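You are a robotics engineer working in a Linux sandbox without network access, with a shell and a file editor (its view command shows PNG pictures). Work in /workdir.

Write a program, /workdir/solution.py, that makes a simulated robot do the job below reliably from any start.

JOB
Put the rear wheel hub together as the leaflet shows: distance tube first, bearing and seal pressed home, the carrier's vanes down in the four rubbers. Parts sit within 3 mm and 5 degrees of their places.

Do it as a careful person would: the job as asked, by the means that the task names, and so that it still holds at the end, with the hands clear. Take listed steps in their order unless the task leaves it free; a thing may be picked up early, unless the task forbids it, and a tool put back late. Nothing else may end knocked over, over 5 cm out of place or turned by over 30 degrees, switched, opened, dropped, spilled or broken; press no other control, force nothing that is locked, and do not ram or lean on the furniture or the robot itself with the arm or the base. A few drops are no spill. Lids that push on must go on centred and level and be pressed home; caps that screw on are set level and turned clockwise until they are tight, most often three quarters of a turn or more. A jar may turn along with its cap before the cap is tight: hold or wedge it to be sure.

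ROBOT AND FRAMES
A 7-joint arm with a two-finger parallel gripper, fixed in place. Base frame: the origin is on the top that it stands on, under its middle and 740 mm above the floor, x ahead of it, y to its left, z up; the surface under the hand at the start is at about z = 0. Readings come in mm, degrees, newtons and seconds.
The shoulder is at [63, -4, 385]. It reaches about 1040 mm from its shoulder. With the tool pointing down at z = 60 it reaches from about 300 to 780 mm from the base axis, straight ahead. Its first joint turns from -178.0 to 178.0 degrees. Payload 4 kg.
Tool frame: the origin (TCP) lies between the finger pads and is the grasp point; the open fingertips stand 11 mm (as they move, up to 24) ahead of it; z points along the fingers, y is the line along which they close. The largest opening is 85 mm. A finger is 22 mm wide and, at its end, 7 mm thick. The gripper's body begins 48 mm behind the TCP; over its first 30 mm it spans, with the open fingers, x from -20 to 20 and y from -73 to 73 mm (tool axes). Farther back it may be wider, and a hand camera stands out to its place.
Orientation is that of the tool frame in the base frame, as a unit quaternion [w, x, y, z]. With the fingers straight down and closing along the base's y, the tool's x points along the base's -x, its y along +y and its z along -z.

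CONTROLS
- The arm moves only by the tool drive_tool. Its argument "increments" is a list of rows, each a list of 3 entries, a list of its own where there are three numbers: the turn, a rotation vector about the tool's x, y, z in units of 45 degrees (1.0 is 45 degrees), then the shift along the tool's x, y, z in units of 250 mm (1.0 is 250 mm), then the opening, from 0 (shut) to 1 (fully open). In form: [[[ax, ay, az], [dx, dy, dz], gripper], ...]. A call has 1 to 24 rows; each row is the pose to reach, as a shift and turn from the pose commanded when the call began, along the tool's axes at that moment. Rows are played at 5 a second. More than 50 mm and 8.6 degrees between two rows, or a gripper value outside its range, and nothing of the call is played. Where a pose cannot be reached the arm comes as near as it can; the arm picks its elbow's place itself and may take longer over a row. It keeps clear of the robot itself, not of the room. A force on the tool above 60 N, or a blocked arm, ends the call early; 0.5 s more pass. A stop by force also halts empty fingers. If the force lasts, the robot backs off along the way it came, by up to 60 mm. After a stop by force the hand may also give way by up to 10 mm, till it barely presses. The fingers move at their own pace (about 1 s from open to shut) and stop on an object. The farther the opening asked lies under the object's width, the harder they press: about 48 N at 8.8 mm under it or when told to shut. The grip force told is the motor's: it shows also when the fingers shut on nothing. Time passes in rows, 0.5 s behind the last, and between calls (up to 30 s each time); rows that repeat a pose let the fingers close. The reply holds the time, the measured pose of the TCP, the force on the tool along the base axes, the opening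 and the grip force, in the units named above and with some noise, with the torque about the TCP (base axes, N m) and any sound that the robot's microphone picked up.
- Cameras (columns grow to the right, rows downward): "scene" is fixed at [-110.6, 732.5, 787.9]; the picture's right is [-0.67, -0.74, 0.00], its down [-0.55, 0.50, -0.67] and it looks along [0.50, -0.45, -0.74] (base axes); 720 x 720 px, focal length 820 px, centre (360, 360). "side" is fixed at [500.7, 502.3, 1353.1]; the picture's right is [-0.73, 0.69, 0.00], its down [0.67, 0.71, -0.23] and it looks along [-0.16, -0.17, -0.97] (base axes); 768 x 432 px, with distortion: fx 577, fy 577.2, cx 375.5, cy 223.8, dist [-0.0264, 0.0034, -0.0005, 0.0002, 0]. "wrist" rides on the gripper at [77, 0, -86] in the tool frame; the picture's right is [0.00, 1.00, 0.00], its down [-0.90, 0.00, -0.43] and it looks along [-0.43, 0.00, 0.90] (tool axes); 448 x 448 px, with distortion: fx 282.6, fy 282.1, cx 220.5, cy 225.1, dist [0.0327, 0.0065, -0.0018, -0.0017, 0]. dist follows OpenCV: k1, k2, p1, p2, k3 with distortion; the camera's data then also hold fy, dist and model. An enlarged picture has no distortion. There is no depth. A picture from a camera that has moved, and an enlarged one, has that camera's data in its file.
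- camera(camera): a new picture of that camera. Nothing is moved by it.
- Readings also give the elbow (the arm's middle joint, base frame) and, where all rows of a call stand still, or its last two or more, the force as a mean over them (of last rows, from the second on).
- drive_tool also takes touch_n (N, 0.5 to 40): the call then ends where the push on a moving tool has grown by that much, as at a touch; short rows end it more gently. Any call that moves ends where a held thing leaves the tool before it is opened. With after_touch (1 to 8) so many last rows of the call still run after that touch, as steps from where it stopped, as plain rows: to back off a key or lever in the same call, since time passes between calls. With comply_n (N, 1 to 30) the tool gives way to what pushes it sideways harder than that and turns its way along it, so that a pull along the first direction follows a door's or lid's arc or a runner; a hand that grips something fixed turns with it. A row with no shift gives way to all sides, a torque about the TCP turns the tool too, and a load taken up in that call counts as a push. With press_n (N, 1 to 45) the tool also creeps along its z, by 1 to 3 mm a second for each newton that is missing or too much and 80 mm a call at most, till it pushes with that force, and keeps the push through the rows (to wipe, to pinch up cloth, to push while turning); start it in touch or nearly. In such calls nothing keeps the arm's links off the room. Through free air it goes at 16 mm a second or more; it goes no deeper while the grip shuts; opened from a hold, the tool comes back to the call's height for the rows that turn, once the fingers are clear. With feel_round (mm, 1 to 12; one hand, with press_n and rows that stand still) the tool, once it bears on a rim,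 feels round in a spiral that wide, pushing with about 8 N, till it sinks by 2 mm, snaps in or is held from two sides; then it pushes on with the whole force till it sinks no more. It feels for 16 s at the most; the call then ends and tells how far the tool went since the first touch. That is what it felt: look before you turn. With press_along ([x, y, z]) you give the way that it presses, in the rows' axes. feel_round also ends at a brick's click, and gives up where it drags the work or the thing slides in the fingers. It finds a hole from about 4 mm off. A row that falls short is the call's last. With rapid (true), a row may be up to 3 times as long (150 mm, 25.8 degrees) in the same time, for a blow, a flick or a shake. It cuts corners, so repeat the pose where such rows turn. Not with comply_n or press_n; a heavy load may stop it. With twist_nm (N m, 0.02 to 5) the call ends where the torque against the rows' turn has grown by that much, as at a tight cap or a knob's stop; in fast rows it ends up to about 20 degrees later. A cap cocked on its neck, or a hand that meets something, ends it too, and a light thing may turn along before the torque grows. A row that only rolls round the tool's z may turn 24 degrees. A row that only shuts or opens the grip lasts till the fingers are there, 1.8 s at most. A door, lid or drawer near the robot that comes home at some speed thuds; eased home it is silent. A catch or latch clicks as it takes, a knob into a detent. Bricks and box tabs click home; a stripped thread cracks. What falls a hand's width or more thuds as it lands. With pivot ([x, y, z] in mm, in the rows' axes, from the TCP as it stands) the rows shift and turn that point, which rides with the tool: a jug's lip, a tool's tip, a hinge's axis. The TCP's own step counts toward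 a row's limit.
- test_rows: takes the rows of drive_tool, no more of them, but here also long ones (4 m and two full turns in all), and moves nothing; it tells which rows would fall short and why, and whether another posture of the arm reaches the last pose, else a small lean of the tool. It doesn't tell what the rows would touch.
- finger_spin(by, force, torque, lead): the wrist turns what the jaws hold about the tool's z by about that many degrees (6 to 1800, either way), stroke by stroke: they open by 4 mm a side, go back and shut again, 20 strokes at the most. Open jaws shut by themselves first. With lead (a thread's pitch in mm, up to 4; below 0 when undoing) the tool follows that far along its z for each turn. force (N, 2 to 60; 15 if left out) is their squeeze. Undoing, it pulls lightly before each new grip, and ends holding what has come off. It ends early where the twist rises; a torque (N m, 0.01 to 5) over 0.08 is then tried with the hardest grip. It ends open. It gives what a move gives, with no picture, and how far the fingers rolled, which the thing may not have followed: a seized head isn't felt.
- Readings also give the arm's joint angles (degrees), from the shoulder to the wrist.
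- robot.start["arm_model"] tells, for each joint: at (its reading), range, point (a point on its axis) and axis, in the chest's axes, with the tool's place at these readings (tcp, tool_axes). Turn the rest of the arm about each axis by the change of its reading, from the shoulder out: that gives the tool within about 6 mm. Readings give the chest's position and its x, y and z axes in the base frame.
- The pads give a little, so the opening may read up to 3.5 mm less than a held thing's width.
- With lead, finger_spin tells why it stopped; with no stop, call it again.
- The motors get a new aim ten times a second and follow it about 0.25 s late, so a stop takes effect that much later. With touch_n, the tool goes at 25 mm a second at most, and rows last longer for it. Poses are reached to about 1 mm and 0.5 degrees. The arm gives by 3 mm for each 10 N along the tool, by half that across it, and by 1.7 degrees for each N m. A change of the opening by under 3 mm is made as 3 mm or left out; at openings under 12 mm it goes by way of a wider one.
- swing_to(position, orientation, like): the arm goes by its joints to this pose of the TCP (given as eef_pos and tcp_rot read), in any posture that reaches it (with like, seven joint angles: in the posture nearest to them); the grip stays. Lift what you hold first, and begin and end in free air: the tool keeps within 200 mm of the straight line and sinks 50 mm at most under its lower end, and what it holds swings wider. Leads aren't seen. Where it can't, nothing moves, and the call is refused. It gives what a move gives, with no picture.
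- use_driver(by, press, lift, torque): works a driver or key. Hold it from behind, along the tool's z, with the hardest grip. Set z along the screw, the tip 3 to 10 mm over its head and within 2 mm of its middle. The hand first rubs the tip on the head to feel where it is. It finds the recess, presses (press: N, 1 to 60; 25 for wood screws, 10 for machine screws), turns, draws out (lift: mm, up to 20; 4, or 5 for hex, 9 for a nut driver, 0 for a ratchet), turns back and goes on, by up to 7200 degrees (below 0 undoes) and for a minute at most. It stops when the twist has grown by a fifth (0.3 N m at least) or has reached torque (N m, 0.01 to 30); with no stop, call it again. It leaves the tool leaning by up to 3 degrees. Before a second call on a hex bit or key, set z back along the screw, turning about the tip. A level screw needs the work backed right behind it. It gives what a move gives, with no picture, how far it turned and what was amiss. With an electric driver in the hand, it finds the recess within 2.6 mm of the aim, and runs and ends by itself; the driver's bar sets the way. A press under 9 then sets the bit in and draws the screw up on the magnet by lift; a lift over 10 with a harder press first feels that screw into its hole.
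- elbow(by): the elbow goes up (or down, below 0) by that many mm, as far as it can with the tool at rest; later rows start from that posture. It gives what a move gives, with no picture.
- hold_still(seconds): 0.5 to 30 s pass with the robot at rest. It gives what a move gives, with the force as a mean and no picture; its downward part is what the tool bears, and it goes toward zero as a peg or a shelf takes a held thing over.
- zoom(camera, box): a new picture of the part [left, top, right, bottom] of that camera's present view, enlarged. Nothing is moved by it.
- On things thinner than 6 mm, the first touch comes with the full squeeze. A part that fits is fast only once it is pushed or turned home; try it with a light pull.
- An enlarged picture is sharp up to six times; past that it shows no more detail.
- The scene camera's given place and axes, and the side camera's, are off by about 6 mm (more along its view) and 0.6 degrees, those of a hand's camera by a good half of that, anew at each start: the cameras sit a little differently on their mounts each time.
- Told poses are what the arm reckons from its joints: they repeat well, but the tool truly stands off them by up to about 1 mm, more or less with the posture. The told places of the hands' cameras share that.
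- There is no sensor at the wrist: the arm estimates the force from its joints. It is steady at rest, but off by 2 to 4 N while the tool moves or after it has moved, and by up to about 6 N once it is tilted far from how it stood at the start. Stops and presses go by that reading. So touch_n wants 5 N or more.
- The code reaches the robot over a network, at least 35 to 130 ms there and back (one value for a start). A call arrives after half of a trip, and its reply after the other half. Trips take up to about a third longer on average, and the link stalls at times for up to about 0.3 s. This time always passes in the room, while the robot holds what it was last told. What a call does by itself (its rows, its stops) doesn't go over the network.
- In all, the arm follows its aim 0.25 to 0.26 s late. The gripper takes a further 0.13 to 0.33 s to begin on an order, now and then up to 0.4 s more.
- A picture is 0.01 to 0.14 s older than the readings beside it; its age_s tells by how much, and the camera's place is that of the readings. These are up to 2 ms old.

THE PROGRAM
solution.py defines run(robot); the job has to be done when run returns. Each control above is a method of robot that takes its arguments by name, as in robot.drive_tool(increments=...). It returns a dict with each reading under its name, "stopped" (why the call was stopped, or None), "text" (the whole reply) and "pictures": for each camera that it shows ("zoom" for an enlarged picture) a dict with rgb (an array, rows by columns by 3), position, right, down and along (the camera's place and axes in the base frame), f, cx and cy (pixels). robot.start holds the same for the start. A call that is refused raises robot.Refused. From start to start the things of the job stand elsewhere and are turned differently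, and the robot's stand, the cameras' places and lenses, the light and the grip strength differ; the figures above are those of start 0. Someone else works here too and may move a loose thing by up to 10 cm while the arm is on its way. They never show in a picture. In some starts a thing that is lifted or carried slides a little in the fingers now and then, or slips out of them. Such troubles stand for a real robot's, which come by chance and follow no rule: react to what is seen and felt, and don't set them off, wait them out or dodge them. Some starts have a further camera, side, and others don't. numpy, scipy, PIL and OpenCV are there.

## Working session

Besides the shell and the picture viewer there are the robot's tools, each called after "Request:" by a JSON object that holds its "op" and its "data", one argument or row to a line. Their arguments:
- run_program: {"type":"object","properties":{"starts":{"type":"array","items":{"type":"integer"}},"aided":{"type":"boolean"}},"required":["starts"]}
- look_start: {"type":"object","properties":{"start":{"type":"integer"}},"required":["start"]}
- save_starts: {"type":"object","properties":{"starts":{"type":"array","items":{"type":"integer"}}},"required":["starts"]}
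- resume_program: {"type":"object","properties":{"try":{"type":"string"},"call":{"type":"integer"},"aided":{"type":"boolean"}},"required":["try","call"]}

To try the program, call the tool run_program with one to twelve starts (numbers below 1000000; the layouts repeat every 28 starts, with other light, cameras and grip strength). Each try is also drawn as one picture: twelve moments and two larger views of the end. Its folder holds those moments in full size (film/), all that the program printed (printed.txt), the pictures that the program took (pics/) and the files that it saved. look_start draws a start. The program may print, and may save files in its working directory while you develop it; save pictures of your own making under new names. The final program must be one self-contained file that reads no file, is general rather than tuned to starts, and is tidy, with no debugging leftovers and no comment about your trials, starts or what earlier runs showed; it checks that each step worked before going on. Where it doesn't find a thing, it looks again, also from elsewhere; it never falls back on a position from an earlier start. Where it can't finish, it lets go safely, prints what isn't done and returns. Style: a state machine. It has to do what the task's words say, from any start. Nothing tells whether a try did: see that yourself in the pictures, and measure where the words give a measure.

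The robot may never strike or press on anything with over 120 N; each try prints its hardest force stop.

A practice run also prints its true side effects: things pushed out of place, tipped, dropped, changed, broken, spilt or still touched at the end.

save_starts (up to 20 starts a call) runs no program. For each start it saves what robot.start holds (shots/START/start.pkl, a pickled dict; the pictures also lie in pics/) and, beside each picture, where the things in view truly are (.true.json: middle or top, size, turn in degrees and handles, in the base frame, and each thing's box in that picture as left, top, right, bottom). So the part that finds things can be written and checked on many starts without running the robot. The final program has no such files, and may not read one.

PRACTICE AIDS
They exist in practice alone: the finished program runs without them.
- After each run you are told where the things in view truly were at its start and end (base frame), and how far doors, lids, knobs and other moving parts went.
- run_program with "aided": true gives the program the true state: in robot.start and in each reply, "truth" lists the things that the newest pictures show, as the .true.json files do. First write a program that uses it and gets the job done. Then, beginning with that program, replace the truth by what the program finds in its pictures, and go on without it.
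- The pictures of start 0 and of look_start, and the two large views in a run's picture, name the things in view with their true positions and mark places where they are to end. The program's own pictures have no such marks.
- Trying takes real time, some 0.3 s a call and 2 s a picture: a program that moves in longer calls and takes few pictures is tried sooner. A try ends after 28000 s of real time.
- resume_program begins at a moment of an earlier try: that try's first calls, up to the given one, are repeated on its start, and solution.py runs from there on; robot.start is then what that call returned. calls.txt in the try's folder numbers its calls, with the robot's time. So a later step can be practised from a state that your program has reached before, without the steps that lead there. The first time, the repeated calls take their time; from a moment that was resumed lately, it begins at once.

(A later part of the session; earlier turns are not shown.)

Request:
{"op": "run_program", "data": {
  "starts": [42,44,45,47,49,50],
  "aided": true
}}

```text
start 42: the program ran to its end; ended at 717 s after 520 calls; force stops 0; side effects: none; picture: runs/047_start42/film.png
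truly, at the start (base frame, mm): rear wheel hub middle [402.0, -166.0, 39.0], turned 172.0 degrees; long distance tube middle [548.0, -184.0, 28.0], turned 69.0 degrees; sprocket carrier middle [223.0, -173.0, 27.0], turned -176.0 degrees; gold axle collar middle [621.0, -19.0, 13.0], turned -155.0 degrees; black damper rubber middle [540.0, 24.0, 14.0], turned -105.0 degrees; black damper rubber middle [699.0, 22.0, 14.0], turned -92.0 degrees; black damper rubber middle [700.0, -161.0, 14.0], turned 115.0 degrees; black damper rubber middle [568.0, -116.0, 14.0], turned -132.0 degrees; wheel bearing middle [354.0, 38.0, 6.0], turned -10.0 degrees; brown dust seal middle [248.0, 34.0, 5.0], turned -15.0 degrees; leaflet middle [412.0, -437.0, 133.0], turned -178.0 degrees
truly, at the end (base frame, mm): rear wheel hub middle [402.0, -165.0, 39.0], turned 172.0 degrees; long distance tube middle [403.0, -166.0, 42.0], turned 53.0 degrees; sprocket carrier middle [402.0, -166.0, 93.0], turned 172.0 degrees; gold axle collar middle [402.0, -166.0, 123.0], turned -179.0 degrees; black damper rubber middle [443.0, -171.0, 72.0], turned -7.0 degrees; black damper rubber middle [363.0, -160.0, 72.0], turned 172.0 degrees; black damper rubber middle [409.0, -126.0, 72.0], turned 81.0 degrees; black damper rubber middle [397.0, -206.0, 72.0], turned -98.0 degrees; wheel bearing middle [402.0, -165.0, 76.0], turned -31.0 degrees; brown dust seal middle [402.0, -166.0, 120.0], turned -56.0 degrees; leaflet middle [412.0, -437.0, 133.0], turned -178.0 degrees
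The hub is put together.
clock 717 calls 520 pics 122 real 779

start 44: the program ran to its end; ended at 676 s after 486 calls; force stops 0; side effects: none; picture: runs/047_start44/film.png
truly, at the start (base frame, mm): rear wheel hub middle [505.0, 121.0, 39.0], turned -142.0 degrees; long distance tube middle [652.0, 145.0, 28.0], turned -24.0 degrees; sprocket carrier middle [641.0, 338.0, 27.0], turned 123.0 degrees; gold axle collar middle [382.0, 68.0, 13.0], turned 3.0 degrees; black damper rubber middle [427.0, -13.0, 14.0], turned -62.0 degrees; black damper rubber middle [371.0, -113.0, 14.0], turned -34.0 degrees; black damper rubber middle [283.0, -221.0, 14.0], turned 9.0 degrees; black damper rubber middle [318.0, 18.0, 14.0], turned 158.0 degrees; wheel bearing middle [679.0, 50.0, 6.0], turned -143.0 degrees; brown dust seal middle [603.0, 195.0, 5.0], turned -26.0 degrees; leaflet middle [284.0, 398.0, 133.0], turned 35.0 degrees
truly, at the end (base frame, mm): rear wheel hub middle [505.0, 121.0, 39.0], turned -142.0 degrees; long distance tube middle [505.0, 120.0, 42.0], turned -27.0 degrees; sprocket carrier middle [506.0, 121.0, 93.0], turned 128.0 degrees; gold axle collar middle [506.0, 121.0, 123.0], turned 12.0 degrees; black damper rubber middle [530.0, 89.0, 72.0], turned -52.0 degrees; black damper rubber middle [473.0, 96.0, 72.0], turned -141.0 degrees; black damper rubber middle [537.0, 146.0, 72.0], turned 37.0 degrees; black damper rubber middle [480.0, 153.0, 72.0], turned 128.0 degrees; wheel bearing middle [505.0, 121.0, 76.0], turned -134.0 degrees; brown dust seal middle [506.0, 121.0, 120.0], turned -34.0 degrees; leaflet middle [284.0, 398.0, 133.0], turned 35.0 degrees
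The hub is put together.
clock 676 calls 486 pics 112 real 761

start 45: the program ran to its end; ended at 584 s after 432 calls; force stops 0; side effects: none; picture: runs/047_start45/film.png
truly, at the start (base frame, mm): rear wheel hub middle [435.0, 189.0, 39.0], turned 47.0 degrees; long distance tube middle [358.0, -24.0, 28.0], turned 136.0 degrees; sprocket carrier middle [612.0, 392.0, 27.0], turned 147.0 degrees; gold axle collar middle [518.0, -19.0, 13.0], turned -114.0 degrees; black damper rubber middle [293.0, 137.0, 14.0], turned 60.0 degrees; black damper rubber middle [324.0, 48.0, 14.0], turned -38.0 degrees; black damper rubber middle [579.0, 116.0, 14.0], turned -169.0 degrees; black damper rubber middle [419.0, 15.0, 14.0], turned -84.0 degrees; wheel bearing middle [510.0, 74.0, 6.0], turned -50.0 degrees; brown dust seal middle [679.0, 207.0, 5.0], turned 106.0 degrees; leaflet middle [272.0, 370.0, 133.0], turned 50.0 degrees
truly, at the end (base frame, mm): rear wheel hub middle [435.0, 189.0, 39.0], turned 47.0 degrees; long distance tube middle [435.0, 190.0, 42.0], turned 169.0 degrees; sprocket carrier middle [435.0, 189.0, 93.0], turned 137.0 degrees; gold axle collar middle [435.0, 189.0, 123.0], turned -83.0 degrees; black damper rubber middle [406.0, 217.0, 72.0], turned 137.0 degrees; black damper rubber middle [408.0, 160.0, 72.0], turned -133.0 degrees; black damper rubber middle [465.0, 162.0, 72.0], turned -43.0 degrees; black damper rubber middle [463.0, 219.0, 72.0], turned 47.0 degrees; wheel bearing middle [435.0, 189.0, 76.0], turned -20.0 degrees; brown dust seal middle [435.0, 189.0, 120.0], turned 123.0 degrees; leaflet middle [272.0, 370.0, 133.0], turned 50.0 degrees
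The hub is put together.
clock 584 calls 432 pics 91 real 667

start 47: the program ran to its end; ended at 912 s after 650 calls; force stops 0; side effects: none; picture: runs/047_start47/film.png
truly, at the start (base frame, mm): rear wheel hub middle [159.0, 407.0, 39.0], turned 89.0 degrees; long distance tube middle [274.0, 326.0, 28.0], turned 178.0 degrees; sprocket carrier middle [159.0, 585.0, 27.0], turned -178.0 degrees; gold axle collar middle [349.0, 405.0, 13.0], turned 38.0 degrees; black damper rubber middle [293.0, 238.0, 14.0], turned -42.0 degrees; black damper rubber middle [193.0, 24.0, 14.0], turned 94.0 degrees; black damper rubber middle [119.0, 238.0, 14.0], turned 88.0 degrees; black damper rubber middle [183.0, 159.0, 14.0], turned -121.0 degrees; wheel bearing middle [289.0, 544.0, 6.0], turned -91.0 degrees; brown dust seal middle [196.0, 765.0, 5.0], turned -80.0 degrees; leaflet middle [-83.0, 485.0, 133.0], turned 104.0 degrees
truly, at the end (base frame, mm): rear wheel hub middle [159.0, 407.0, 39.0], turned 89.0 degrees; long distance tube middle [159.0, 408.0, 42.0], turned -171.0 degrees; sprocket carrier middle [159.0, 585.0, 27.0], turned -178.0 degrees; gold axle collar middle [349.0, 405.0, 13.0], turned 38.0 degrees; black damper rubber middle [158.0, 367.0, 72.0], turned -90.0 degrees; black damper rubber middle [119.0, 409.0, 72.0], turned 178.0 degrees; black damper rubber middle [103.0, 164.0, 14.0], turned 86.0 degrees; black damper rubber middle [199.0, 407.0, 72.0], turned -1.0 degrees; wheel bearing middle [159.0, 407.0, 76.0], turned -47.0 degrees; brown dust seal middle [196.0, 765.0, 5.0], turned -80.0 degrees
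Not done: rubber, sprocket carrier, dust seal, collar.
clock 912 calls 650 pics 319 real 1030

start 49: the program ran to its end; ended at 834 s after 620 calls; force stops 0; side effects: none; picture: runs/047_start49/film.png
truly, at the start (base frame, mm): rear wheel hub middle [377.0, -258.0, 39.0], turned -8.0 degrees; long distance tube middle [449.0, -84.0, 28.0], turned 109.0 degrees; sprocket carrier middle [616.0, -181.0, 27.0], turned 34.0 degrees; gold axle collar middle [81.0, -223.0, 13.0], turned 57.0 degrees; black damper rubber middle [208.0, -184.0, 14.0], turned -112.0 degrees; black damper rubber middle [76.0, -162.0, 14.0], turned -90.0 degrees; black damper rubber middle [183.0, -306.0, 14.0], turned -153.0 degrees; black damper rubber middle [330.0, -125.0, 14.0], turned 51.0 degrees; wheel bearing middle [674.0, -351.0, 6.0], turned 50.0 degrees; brown dust seal middle [551.0, -369.0, 5.0], turned 172.0 degrees; leaflet middle [444.0, 69.0, 133.0], turned -3.0 degrees
truly, at the end (base frame, mm): rear wheel hub middle [377.0, -258.0, 39.0], turned -8.0 degrees; long distance tube middle [377.0, -258.0, 42.0], turned 131.0 degrees; sprocket carrier middle [377.0, -258.0, 93.0], turned -8.0 degrees; gold axle collar middle [377.0, -258.0, 123.0], turned 109.0 degrees; black damper rubber middle [337.0, -253.0, 72.0], turned 172.0 degrees; black damper rubber middle [383.0, -219.0, 72.0], turned 82.0 degrees; black damper rubber middle [372.0, -299.0, 72.0], turned -98.0 degrees; black damper rubber middle [417.0, -264.0, 72.0], turned -8.0 degrees; wheel bearing middle [377.0, -258.0, 76.0], turned 44.0 degrees; brown dust seal middle [377.0, -258.0, 120.0], turned 169.0 degrees; leaflet middle [444.0, 69.0, 133.0], turned -3.0 degrees
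The hub is put together.
clock 834 calls 620 pics 205 real 924

start 50: the program ran to its end; ended at 949 s after 716 calls; force stops 0; side effects: hub damper1 on the floor; hub damper3 on the floor; picture: runs/047_start50/film.png
truly, at the start (base frame, mm): rear wheel hub middle [430.0, 178.0, 39.0], turned 44.0 degrees; long distance tube middle [395.0, -105.0, 28.0], turned 135.0 degrees; sprocket carrier middle [571.0, 318.0, 27.0], turned 65.0 degrees; gold axle collar middle [197.0, 112.0, 13.0], turned -44.0 degrees; black damper rubber middle [526.0, 108.0, 14.0], turned -65.0 degrees; black damper rubber middle [285.0, 83.0, 14.0], turned 61.0 degrees; black damper rubber middle [254.0, 185.0, 14.0], turned -73.0 degrees; black damper rubber middle [228.0, -1.0, 14.0], turned 88.0 degrees; wheel bearing middle [431.0, 21.0, 6.0], turned -125.0 degrees; brown dust seal middle [733.0, 286.0, 5.0], turned 150.0 degrees
truly, at the end (base frame, mm): rear wheel hub middle [430.0, 178.0, 39.0], turned 44.0 degrees; long distance tube middle [430.0, 177.0, 42.0], turned 171.0 degrees; sprocket carrier middle [571.0, 318.0, 27.0], turned 65.0 degrees; gold axle collar middle [197.0, 112.0, 13.0], turned -44.0 degrees; black damper rubber middle [402.0, 207.0, 72.0], turned 134.0 degrees; black damper rubber middle [-109.0, -184.0, -725.0], turned -160.0 degrees; black damper rubber middle [458.0, 149.0, 72.0], turned -46.0 degrees; black damper rubber middle [485.0, 678.0, -725.0], turned -60.0 degrees; wheel bearing middle [430.0, 178.0, 76.0], turned -97.0 degrees; brown dust seal middle [733.0, 286.0, 5.0], turned 150.0 degrees; leaflet middle [277.0, 421.0, 133.0], turned 44.0 degrees
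Not done: rubber, rubber, sprocket carrier, dust seal, collar.
clock 949 calls 716 pics 360 real 1058
```

```bash
cd /workdir && grep -v "note \|fit_standing\|  turn" runs/047_start50/log.txt | awk '$1>150 && $1<420' | cut -c1-190 | head -150
```

```text
 152.7    settle res [-0.1  0.2 -0.4] [-0.2 -0.1  0. ]
 155.3    lower left 6.6 push 1.1 at [428.7 177.5 107.3] off [-0.8  0.2] stopped in row 10: the force o
 157.9    press (30,) z 107.0 push 29.9  
 160.5    ~ drive_tool heard snap stop None w 23.7 [428.7, 177.2, 106.0]
 160.5    press (45,) z 106.0 push 43.9 snap 
 161.7    ~ drive_tool heard  stop stopped in row 4: the held thing left the tool; the commanded pose is now the measured one w 24.3 [429.4, 177.5, 127.0]
 162.7 INSPECT_HUB bearing call 118
 166.6    travel [401.9 163.8 300.6] y25.4 l10.1 q [ 22  11  -4 117   1  42  -1]
 166.6    shows_in_hub bearing True tint 1.00
 166.6 TICK_OFF bearing call 121
 166.6 FIND_PART rubber call 121
 168.5    travel [373.2 115.6 300.2] y20.1 l0.3 q [ 19  11  -2 115   0  54   0]
 168.5 PLAN_GRASP rubber call 124
 173.4    travel [299.8  57.4 299.9] y120.3 l25.1 q [-19  12  -9 122 -19  64 141]
 173.4    grasp yaw 331 pitch 16 tipping 0 w 25 aside -2 direct 0 t0.0 gaps 32 32 solid 26
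 173.4 PLAN_PARKING rubber call 126
 180.9    travel [293.6 144.3 300.1] y-78.6 l14.8 q [  45    9    0  120   14   59 -132]
 185.0    travel [402.2 164.7 299.8] y25.5 l9.7 q [ 16  11 -11 117   4  42  -4]
 185.0    parking [479.5   2.3  14. ] up [-0.  0.  1.] of 55 strain 0.0 t0.0 gaps 44 14 solid 49
 185.0 APPROACH rubber call 131
 190.4    travel [291.2  81.8  96.3] y-29.4 l16.2 q [  4  40  -4 133 -21  21 -17]
 194.6    settle res [-0.4 -0.1  0.2] [0.2 0.2 0.1]
 197.2    lower left 0.4 push 2.8 at [291.2  81.1  60.5] off [-0.1 -0.5] 
 198.5    settle res [-0.   0.4 -0.5] [0.3 0.2 0.1]
 200.8    lower left -0.3 push 1.4 at [291.   81.6  35.8] off [-0.2  0.1] 
 200.8 TAKE rubber call 142
 202.8    grip (0.0,) w 25.9 f 46 
 204.0 CARRY rubber call 144
 206.4 PARK rubber call 145
 207.6    ~ drive_tool heard thud
 207.6 !! SETBACK it is not in the fingers
 207.6 RECOVER rubber call 146
 208.7    grip (0.0,) w 0.0 f 33 
 210.3    grip (6.0,) w 6.1 f 0 
 212.1 INSPECT_HUB rubber call 149
 214.7    travel [401.9 165.2 299.5] y25.8 l10.2 q [ 18  11  -9 117   3  42  -3]
 214.7    stray None f029 [('rubber', array([ 96.5, -69.7,  14. ]), 0), ('rubber', array([-111.5,  -50.7,   15. ]), 90), ('rubber', array([-175.5,    7.3,   14. ]), 0), ('rubber', array([-20
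 214.7 FIND_PART rubber call 151
 217.0    travel [350.   -0.7 299.7] y-0.3 l5.2 q [  2   9   2 118   0  58   0]
 222.5    travel [231.2 140.2 299.8] y88.2 l19.9 q [ 32  11 -26 122  16  67  21]
 222.5    bridge [0. 0. 1.] [(1537, 0.03), (1588, 0.54)] 0 tilt 0
 222.5 PLAN_GRASP rubber call 158
 226.3    travel [238.4 -72.6 299.6] y99.8 l19.9 q [-72   6 -32 128 -11  63 146]
 226.3    grasp yaw 358 pitch 28 tipping 0 w 25 aside -2 direct 0 t0.0 gaps 66 48 solid 72
 226.3 PLAN_PARKING rubber call 160
 229.9    travel [339.   34.7 299.5] y116.9 l15.1 q [-26  12 -22 119 -10  59 127]
 233.6    travel [402.4 164.7 299.4] y25.8 l10.1 q [ 14  11 -13 117   4  42  -4]
 233.6    parking [ 454.5 -122.3   14. ] up [-0. -0.  1.] of 76 strain 0.0 t0.1 gaps 53 23 solid 180
 233.6 APPROACH rubber call 165
 238.8    travel [237.9   0.9  96.1] y-1.7 l27.9 q [ -1  45  -1 130   0  33  -1]
 243.1    settle res [ 0.4 -0.4  0.4] [ 0.1 -0.2 -0.1]
 245.7    lower left 0.3 push 2.2 at [238.4   1.   60.9] off [-0.   0.5] 
 246.9    settle res [-0.1 -0.1  0.4] [ 0.1  0.2 -0.1]
 249.1    lower left 0.2 push 2.1 at [238.1   0.4  32.4] off [-0.4 -0.1] 
 249.1 TAKE rubber call 176
 251.0    grip (0.0,) w 26.9 f 46 
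 252.2 CARRY rubber call 178
 254.6 PARK rubber call 179
 258.6    travel [ 464.9 -124.3   97.4] y-19.9 l27.7 q [-15  58   5  80  -5  70   2]
 263.1    lower left 7.6 push 2.8 at [ 464.6 -124.2   32.5] off [ 226.1 -124.7] stopped in row 20: the force o
 264.8    grip (37.0,) w 37.1 f 0 
 265.9    ~ drive_tool heard thud, thud stop None w 37.1 [464.5, -124.1, 55.3]
 265.9 INSPECT_HUB rubber call 184
 272.3    travel [401.8 164.6 300.8] y25.9 l10.0 q [ 14  11 -13 117   4  42  -4]
 272.3 FIND_PART rubber call 187
 275.4    travel [ 544.7 -150.6  300.2] y-17.4 l0.1 q [-14  32   6  83  -3  65   3]
 279.4    travel [323.  250.2 301.1] y43.7 l0.1 q [ 27  16 -20 110   7  55  -7]
 284.3    travel [223.7 279.8 301. ] y107.5 l0.0 q [ 28  13 -37 116  10  54  37]
 284.3    bridge [0. 0. 1.] [(1041, 0.04), (1159, 0.54)] 0 tilt 0
 284.3 PLAN_GRASP rubber call 197
 288.1    travel [293.4 155.3 300.8] y143.9 l15.2 q [-20  16 -48 118  -2  58 118]
 288.1    grasp yaw 377 pitch 10 tipping 0 w 25 aside 2 direct 1 t0.0 gaps 15 4 solid 7
 288.1 APPROACH rubber call 200
 295.6    travel [258.6 183.9  96.5] y17.3 l10.0 q [ 28  40 -13 130  14  20 -36]
 299.8    settle res [0.6 0.1 0. ] [-0.   0.   0.1]
 302.4    lower left 0.4 push 0.9 at [257.7 183.9  59.9] off [-0.4 -0.2] 
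 306.7    settle res [ 0.3 -0.4  0.3] [ 0.  -0.1  0.1]
 308.7    lower left 0.5 push 1.2 at [257.9 183.9  38.3] off [-0.4 -0.2] 
 308.7 TAKE rubber call 215
 310.7    grip (0.0,) w 25.6 f 46 
 312.1 CARRY rubber call 217
 314.4    fit_held rubber [254.  184.6 195.7] y-73.1 l0.0 moved [-0.1 -0.3  0. ] s0.77 err [-1.  -0.4 -0.3] yaw -73.0 tilt 0 f044
 314.4 ALIGN rubber call 219
 319.2    travel [461.1 149.9 136.6] y44.6 l10.0 q [ 15  44 -12  99  16  48   8]
 322.2    settle res [-0.   0.3 -0.2] [-0.2 -0.   0. ]
 322.2    fit_held rubber [457.4 148.7 114.2] y-45.9 l0.2 moved [-0. -0.  0.] s0.90 err [-0.6 -0.2  0.2] yaw -46.0 tilt 1 f045
 323.6    settle res [-0.4 -0.  -0.8] [-0.2 -0.   0.1]
 323.6 INSERT rubber call 227
 325.6    lower left 4.1 push 12.1 at [462.  149.7 106.3] off [ 0.1 -0.3] 
 326.8    lower left 1.1 push 12.9 at [462.  150.  103.3] off [0.1 0. ] 
 326.8 LET_GO rubber call 229
 330.0    grip (33.6,) w 33.9 f 0 
 332.3 PRESS_HOME rubber call 233
 338.6    settle res [-0.2 -0.4 -0.2] [-0.1 -0.   0.1]
 341.1    lower left 11.8 push 0.2 at [457.8 148.4 116.9] off [ 0.  -0.3] stopped in row 9: the force on
 343.7    press (28,) z 108.9 push 29.5  
 345.0 INSPECT_HUB rubber call 242
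 349.2    travel [402.1 164.6 300.6] y25.8 l9.8 q [ 11  12 -17 116   5  43  -5]
 349.2    filled_pockets {0} [(-1.48, -1.46), (-0.16, 0.04), (-0.46, -0.28), (-0.22, -0.43)]
 349.2 TICK_OFF rubber call 245
 349.2 FIND_PART rubber call 245
 350.7    travel [422.2 167.8 300.7] y25.2 l0.3 q [ 13  20 -16 104   6  57  -6]
 354.2    travel [410.9  89.7 301.3] y-22.6 l0.3 q [ 11  15  -4 110   1  55 -38]
 354.2    bridge [ 0.9 -0.4  0. ] [(1175, 0.07), (1099, 0.61)]  tilt 90
 354.2 PLAN_GRASP rubber call 252
 356.8    travel [386.9 127.6 301.1] y-55.9 l15.1 q [  35   13    1  115   19   54 -102]
 365.2    travel [271.1 136.8 301.2] y140.0 l24.9 q [-16  15 -30 120 -14  63 133]
 365.2    grasp yaw 427 pitch 0 tipping 0 w 28 aside 0 direct 0 t0.0 gaps 74 73 solid 7
 365.2 PLAN_PARKING rubber call 258
 373.2    travel [286.6 151.3 301.1] y-76.1 l15.2 q [  41   10   -7  120   16   60 -134]
 377.3    travel [402.4 164.1 300.2] y26.4 l9.9 q [ 11  12 -17 117   6  43  -5]
 377.3    parking [379.4   2.5  15.4] up [1.  0.2 0. ] of 82 strain 0.8 t0.3 gaps 99 99 solid 23
 377.3 APPROACH rubber call 263
 382.5    travel [317.5 125.9  94.5] y67.7 l0.2 q [ 23  38  -4 137  24   6  18]
 386.4    settle res [-0.4 -0.7  0. ] [ 0.2 -0.   0.2]
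 389.1    lower left 0.4 push 1.4 at [318.1 127.6  60.5] off [0.2 0.3] 
 393.0    settle res [-0.5  0.2  0.2] [ 0.2 -0.1  0.2]
 395.2    lower left 0.5 push 1.1 at [317.7 126.8  34.8] off [-0.2 -0.5] 
 395.2 TAKE rubber call 275
 397.0    grip (0.0,) w 26.9 f 46 
 398.4 CARRY rubber call 277
 400.8 PARK rubber call 278
 405.5    travel [380.1   1.1 101.5] y100.0 l0.3 q [ -6  38  -8 130  21  13  79]
 409.9    lower left 7.9 push 1.5 at [380.5   0.3  34.9] off [  62.6 -127. ] stopped in row 19: the force o
 411.5    grip (42.0,) w 41.9 f 0 
 412.7 INSPECT_HUB rubber call 284
 419.1    travel [401.2 165.1 299.1] y25.8 l9.9 q [ 10  12 -19 117   7  42  -7]
 419.1 FIND_PART rubber call 287
```

```bash
cd /workdir && grep -v "fit_standing\|  turn\|settle" runs/047_start50/log.txt | awk '$1>419 && $1<560' | cut -c1-170 | grep -v "note.*\[\]" | head -60; grep "note " runs/047_start50/log.txt | awk '$1<240' | cut -c1-330; ls runs/047_start50/pics | sed -n 60,110p | grep png | tr '\n' ' '
```

```text
 419.1    travel [401.2 165.1 299.1] y25.8 l9.9 q [ 10  12 -19 117   7  42  -7]
 419.1 FIND_PART rubber call 287
 421.3    travel [492.8   6.9 299.6] y1.1 l0.3 q [-5 23 -8 98  3 59 -3]
 421.3    note wrist [('rubb', 0.79, 395, 2), ('rubb', 0.71, 524, 107), ('rubb', 0.7, 367, -2), ('rubb', 0.57, 380, 0), ('rubb', 0.44, 520, 121), ('rubb', 0.39, 521, 120)
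 424.1    travel [478.6  19.1 300.2] y10.3 l0.3 q [ -5  22 -10 100   4  58   4]
 424.1    bridge [1.  0.2 0. ] [(1175, 0.1), (1116, 0.56)]  tilt 90
 424.1 PLAN_GRASP rubber call 294
 426.6    travel [443.3 -10.8 300. ] y37.7 l15.0 q [-28  12 -20 118 -10  41  53]
 432.1    travel [311.8  16.7 300.1] y-102.8 l25.1 q [  26   12   -1  121   21   65 -142]
 432.1    grasp yaw 370 pitch 37 tipping -90 w 73 aside 0 direct 0 t0.0 gaps 43 43 solid 22
 432.1 PLAN_PARKING rubber call 298
 439.4    travel [387.  -16.3 299.9] y75.3 l14.9 q [-32  12 -17 118 -14  52  99]
 442.0    travel [401.5 165.8 299.9] y26.1 l9.8 q [ 34  11  10 117  -3  42   4]
 442.0    parking [ 529.6 -122.2   14. ] up [ 0. -0.  1.] of 88 strain 3.9 t0.1 gaps 71 52 solid 232
 442.0 APPROACH rubber call 303
 448.6    travel [388.8   2.4  87.5] y10.4 l37.0 q [ 8 58  7 92 -1 66  9]
 454.2    lower left 0.5 push 0.6 at [389.3   1.6  54.7] off [ 0.4 -0.3] 
 460.6    lower left -0.5 push 1.3 at [388.4   1.1  22.6] off [-0.5 -0.8] 
 460.6 TAKE rubber call 315
 462.9    grip (65.0,) w 71.7 f 26 
 464.1 CARRY rubber call 317
 466.7 PARK rubber call 318
 477.2    travel [ 531.4 -129.7   87.9] y99.4 l53.0 q [-36  76   1  58 -35  91 150]
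 481.8    lower left -0.0 push 2.6 at [ 531.6 -130.1   15. ] off [ 142.7 -132. ] 
 483.4    ~ drive_tool heard thud, thud, thud, thud stop None w 85.1 [531.5, -130.0, 14.9]
 483.4    grip (85.0,) w 85.1 f 0 
 484.6 INSPECT_HUB rubber call 325
 492.3    travel [401.8 166.2 299.5] y26.0 l10.1 q [ 55  12  35 118 -11  42  12]
 492.3 FIND_PART rubber call 328
 497.0    travel [ 620.4 -144.6  299.8] y-14.4 l0.3 q [  0  43  30  66 -20  76  13]
 499.9    travel [614.4 130.7 299.6] y13.3 l0.2 q [ 24  41  21  69 -14  73  10]
 499.9    note wrist [('rubb', 0.68, 528, 109), ('rubb', 0.61, 522, 121), ('rubb', 0.59, 523, 121), ('rubb', 0.48, 578, 283), ('rubb', 0.47, 579, 282), ('rubb', 0.37, 564
 505.8    travel [568.   17.8 300.1] y-65.5 l0.0 q [ 14  33  20  83 -12  66 -58]
 505.8    bridge [0. 0. 1.] [(1023, 0.0), (1136, 0.61)] 0 tilt 0
 505.8 PLAN_GRASP rubber call 339
 509.2    travel [478.2  98.8 299.8] y13.3 l15.0 q [ 13  14   0 114   0  37   0]
 509.2    grasp yaw 295 pitch 0 tipping 0 w 73 aside 0 direct 0 t0.0 gaps 99 93 solid 14
 509.2 PLAN_PARKING rubber call 341
 510.4    travel [503.4  82.3 299.8] y10.8 l15.0 q [ 11  16   1 111  -1  38   1]
 512.1    travel [401.7 164.9 300. ] y26.0 l9.9 q [ 21  11  -5 117   2  42  -1]
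 512.1    parking [529.7   2.7  14. ] up [0. 0. 1.] of 89 strain 0.0 t0.1 gaps 99 99 solid 57
 512.1 APPROACH rubber call 345
 518.3    travel [525.7 109.2  82.1] y-65.4 l0.3 q [ 20  49  11 100 -16  32 -65]
 524.3    lower left -0.3 push 0.3 at [525.6 107.7  46.7] off [-0.5 -0.1] 
 530.1    lower left 0.3 push 1.8 at [525.6 108.1  32. ] off [-0.4 -0.1] 
 530.1 TAKE rubber call 358
 532.4    grip (65.0,) w 71.7 f 26 
 533.6 CARRY rubber call 360
 536.0 PARK rubber call 361
 540.2    travel [528.6   2.9  97.9] y0.3 l0.3 q [ -1  46  -2 102   2  32  -2]
 544.6    lower left 8.0 push 1.4 at [528.8   3.1  33.3] off [   2.8 -105.1] stopped in row 19: the force o
 546.2    grip (85.0,) w 85.1 f 0 
 547.4 INSPECT_HUB rubber call 366
 552.9    travel [401.7 164.6 300.1] y25.5 l10.0 q [ 14  11 -14 117   4  42  -5]
 552.9 FIND_PART rubber call 369
 555.6    travel [622.9   2.4 300. ] y0.3 l0.3 q [-1 39 -2 70  1 71  0]
 555.6    note wrist [('rubb', 0.9, 530, 3), ('rubb', 0.54, 516, 3), ('rubb', 0.48, 517, 3)]
 558.0    travel [630.    2.8 300. ] y0.3 l0.3 q [-1 40 -2 68  1 72  0]
 558.0    bridge [0. 0. 1.] [(1054, 0.04), (1115, 0.54)] 0 tilt 0
 558.0 PLAN_GRASP rubber call 376
  44.9    note wrist [('rubb', 0.87, 228, 0), ('rubb', 0.84, 284, 83), ('bear', 0.83, 430, 21), ('rubb', 0.83, 255, 186), ('coll', 0.8, 197, 112), ('rubb', 0.7, 526, 109), ('carr', 0.59, 571, 317)]
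  44.9    note scene [('tube', 0.88, 391, -104), ('rubb', 0.85, 282, 84), ('rubb', 0.84, 225, 0), ('bear', 0.67, 429, 21), ('rubb', 0.43, 260, 189), ('coll', 0.4, 196, 112), ('coll', 0.36, 217, 114)]
  44.9    note scene [('tube', 0.88, 391, -104), ('rubb', 0.74, 523, 107), ('bear', 0.68, 429, 21)]
  44.9    note scene [('rubb', 0.88, 282, 84), ('coll', 0.39, 196, 112), ('rubb', 0.38, 253, 187), ('coll', 0.38, 217, 114)]
  44.9    note scene [('rubb', 0.73, 523, 108), ('carr', 0.71, 571, 315), ('seal', 0.6, 734, 283), ('carr', 0.38, 435, 463)]
  53.4    note wrist [('tube', 0.93, 394, -104), ('rubb', 0.85, 228, -1), ('bear', 0.62, 430, 20)]
 111.7    note wrist [('rubb', 0.91, 285, 83), ('bear', 0.73, 431, 20), ('rubb', 0.73, 524, 108), ('tube', 0.25, 268, 5)]
 168.5    note wrist [('coll', 0.87, 197, 112), ('rubb', 0.87, 227, 0), ('rubb', 0.82, 284, 84), ('rubb', 0.81, 255, 185)]
 217.0    note wrist [('rubb', 0.88, 228, 0), ('coll', 0.84, 197, 111), ('rubb', 0.71, 330, 121), ('rubb', 0.67, 304, 129), ('rubb', 0.62, 229, -14), ('rubb', 0.61, 228, -14), ('rubb', 0.56, 317, 124)]
098_zoom.png 099_zoom.png 101_zoom.png 105_zoom.png 108_zoom.png 117_zoom.png 125_zoom.png 145_zoom.png 147_zoom.png 148_zoom.png 150_zoom.png 154_zoom.png 156_zoom.png 160_zoom.png 166_zoom.png 179_zoom.png 181_zoom.png 182_zoom.png 183_zoom.png 184_zoom.png 187_zoom.png 189_zoom.png 192_zoom.png 194_zoom.png 198_zoom.png 204_zoom.png 
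```

```bash
cd /workdir && for s in 44 50; do cat runs/046_start$s/pics/000_wrist.json | cut -c1-45; echo; done; grep -v "fit_standing\|  turn\|settle" runs/047_start47/log.txt | awk '$1>380' | cut -c1-190 | grep -v "note.*\[\]" | head -60; grep -h -A3 " PARK " runs/0{25,26,34,43}*/log.txt | grep "lower left" | awk '{print $4}' | sort -n | tr '\n' ' '
```

```text
{"position": [398.9, 95.0, 447.4], "right": [

{"position": [442.9, -156.7, 375.1], "right":

stops so far: 1 stop None w 24.4 [158.5, 407.9, 105.8]
stops so far: 1 
 387.7    lower left 8.1 push 0.8 at [198.1 406.1 113.2] off [-0.9 -0.2] stopped in row 10: the force o
 390.3    press (28,) z 108.8 push 28.0  
 391.7 INSPECT_HUB rubber call 285
 396.9    travel [177.1 362.1 301.4] y111.2 l14.9 q [ 38  13 -30 117  -6  41  48]
 396.9    filled_pockets {0} [(-1.46, -1.45), (-0.05, 0.08), (-0.21, -0.16), (-0.14, -0.28)]
 396.9 TICK_OFF rubber call 289
 396.9 FIND_PART rubber call 289
 400.2    travel [361.9 305.5 301.2] y45.4 l0.3 q [40 23 -7 98  3 59 -3]
 400.2    note wrist [('rubb', 0.85, 294, 238), ('tube', 0.27, 155, 250), ('tube', 0.24, 166, 245)]
 400.2 PLAN_GRASP rubber call 292
 404.1    travel [315.1 194.1 301.7] y115.4 l15.0 q [  2  11 -24 119 -13  52  98]
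 404.1    grasp yaw 408 pitch 0 tipping 0 w 25 aside 2 direct 1 t0.0 gaps 94 96 solid 81
 404.1 APPROACH rubber call 294
 409.2    travel [295.5 235.9  95.1] y47.9 l0.1 q [ 41  39  -5 128  13  13 -10]
 414.3    lower left -0.1 push 1.1 at [294.8 236.7  57.9] off [0.4 0.1] 
 418.3    lower left 0.2 push 1.6 at [294.4 236.3  40.3] off [ 0.  -0.4] 
 418.3 TAKE rubber call 304
 420.1    grip (0.0,) w 25.2 f 47 
 421.5 CARRY rubber call 306
 423.9    fit_held rubber [292.8 238.2 194.8] y-42.0 l0.0 moved [-0.5 -0.4  0. ] s0.88 err [-0.1  0.2 -0.2] yaw -41.0 tilt 0 f049
 423.9 ALIGN rubber call 308
 427.7    travel [159.7 364.3 147.4] y-1.4 l0.6 q [ 74  34   0 119  -2  28 -74]
 429.7    fit_held rubber [159.5 367.2 122.5] y-91.7 l0.3 moved [-0.  0.  0.] s0.72 err [-0.5  0.1  0.5] yaw -91.0 tilt 0 f050
 434.3    fit_held rubber [157.4 368.1 121.8] y-91.7 l0.4 moved [-0.   0.1  0. ] s0.66 err [-0.5  0.1 -0.2] yaw -91.0 tilt 0 f052
 437.8 INSERT rubber call 321
 440.4    lower left 2.9 push 8.4 at [157.9 364.9 103.7] off [-0.3  0.3] 
 441.4    lower left 1.0 push 11.2 at [157.8 365.1 101.8] off [-0.4  0.5] 
 441.4 LET_GO rubber call 323
 444.6    grip (33.2,) w 34.1 f 0 
 445.8 PRESS_HOME rubber call 326
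 451.6    lower left 7.8 push 0.6 at [158.1 366.8 112.9] off [ 0.3 -0.2] stopped in row 9: the force on
 454.2    press (28,) z 108.6 push 29.2  
 455.6 INSPECT_HUB rubber call 332
 460.6    travel [121.8 374.3 301.4] y41.2 l14.6 q [ 85  11  -5 118  18  43 -61]
 460.6    filled_pockets {0, 3} [(-1.56, -1.52), (-0.1, -0.0), (-0.13, -0.14), (-1.53, -1.59)]
 460.6 TICK_OFF rubber call 335
 460.6 FIND_PART rubber call 335
 463.1    travel [142.8 328.5 301. ] y75.6 l0.3 q [ 66  12 -12 114   3  54  -3]
 466.5    travel [292.8  41.  301.8] y10.0 l14.9 q [ 25  10  17 120  -2  66   4]
 466.5    note wrist [('rubb', 0.73, 195, 22), ('bear', 0.56, 210, -74), ('bear', 0.51, 210, -123)]
 466.5 PLAN_GRASP rubber call 340
 471.4    travel [193.7 119.7 301.6] y-90.6 l25.0 q [  70    8    9  126   12   68 -157]
 471.4    grasp yaw 4 pitch 35 tipping 0 w 25 aside -2 direct 0 t0.0 gaps 67 63 solid 59
 471.4 PLAN_PARKING rubber call 342
 480.4    travel [220.1 245.9 301.3] y166.4 l15.2 q [ 29  13 -17 117 -11  60 127]
 483.1    travel [176.8 361.2 300.9] y111.1 l14.7 q [ 50  12 -15 118 -12  42  55]
 483.1    parking [308.6 257.   14. ] up [ 0. -0.  1.] of 46 strain 0.0 t0.1 gaps 49 29 solid 80
 483.1 APPROACH rubber call 347
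 490.9    travel [205.   25.4  98.5] y4.2 l35.0 q [ 17  48  14 130 -16  39  16]
 496.8    lower left -0.0 push 0.0 at [205.4  26.5  60.3] off [-0.4 -0.1] 
 501.4    lower left -0.2 push 0.3 at [204.7  26.6  29.4] off [-0.9 -0.2] 
 501.4 TAKE rubber call 359
 503.2    grip (0.0,) w 26.8 f 47 
 504.6 CARRY rubber call 361
 507.1 PARK rubber call 362
 511.1    travel [316.4 265.4  95.6] y39.0 l35.1 q [48 59  7 85 -8 72  2]
 515.6    lower left 7.9 push 2.2 at [316.3 265.5  29.6] off [110.7 238.7] stopped in row 19: the force o
 517.6    grip (37.0,) w 37.2 f 0 
5.3 5.5 5.5 5.6 5.7 5.8 5.9 5.9 5.9 6.3 6.3 6.4 6.8 6.8 6.9 7.1 7.4 7.5 7.6 7.7 7.7 7.7 7.8 7.8 7.8 7.8 7.8 7.8 7.8 7.8 7.8 7.8 7.8 7.8 7.8 7.9 7.9 7.9 7.9 7.9 7.9 7.9 8.0 8.0 8.0 8.0 8.0 8.0 8.0 8.0 8.1 8.1 8.1 8.1 8.1 8.1 8.2 8.2 8.2 8.3 8.3 8.3 8.3 8.4 8.4 8.5 8.5 8.5 8.5 8.6 8.6 8.6 8.7 8.8 9.5 10.0 10.5 10.9 
```

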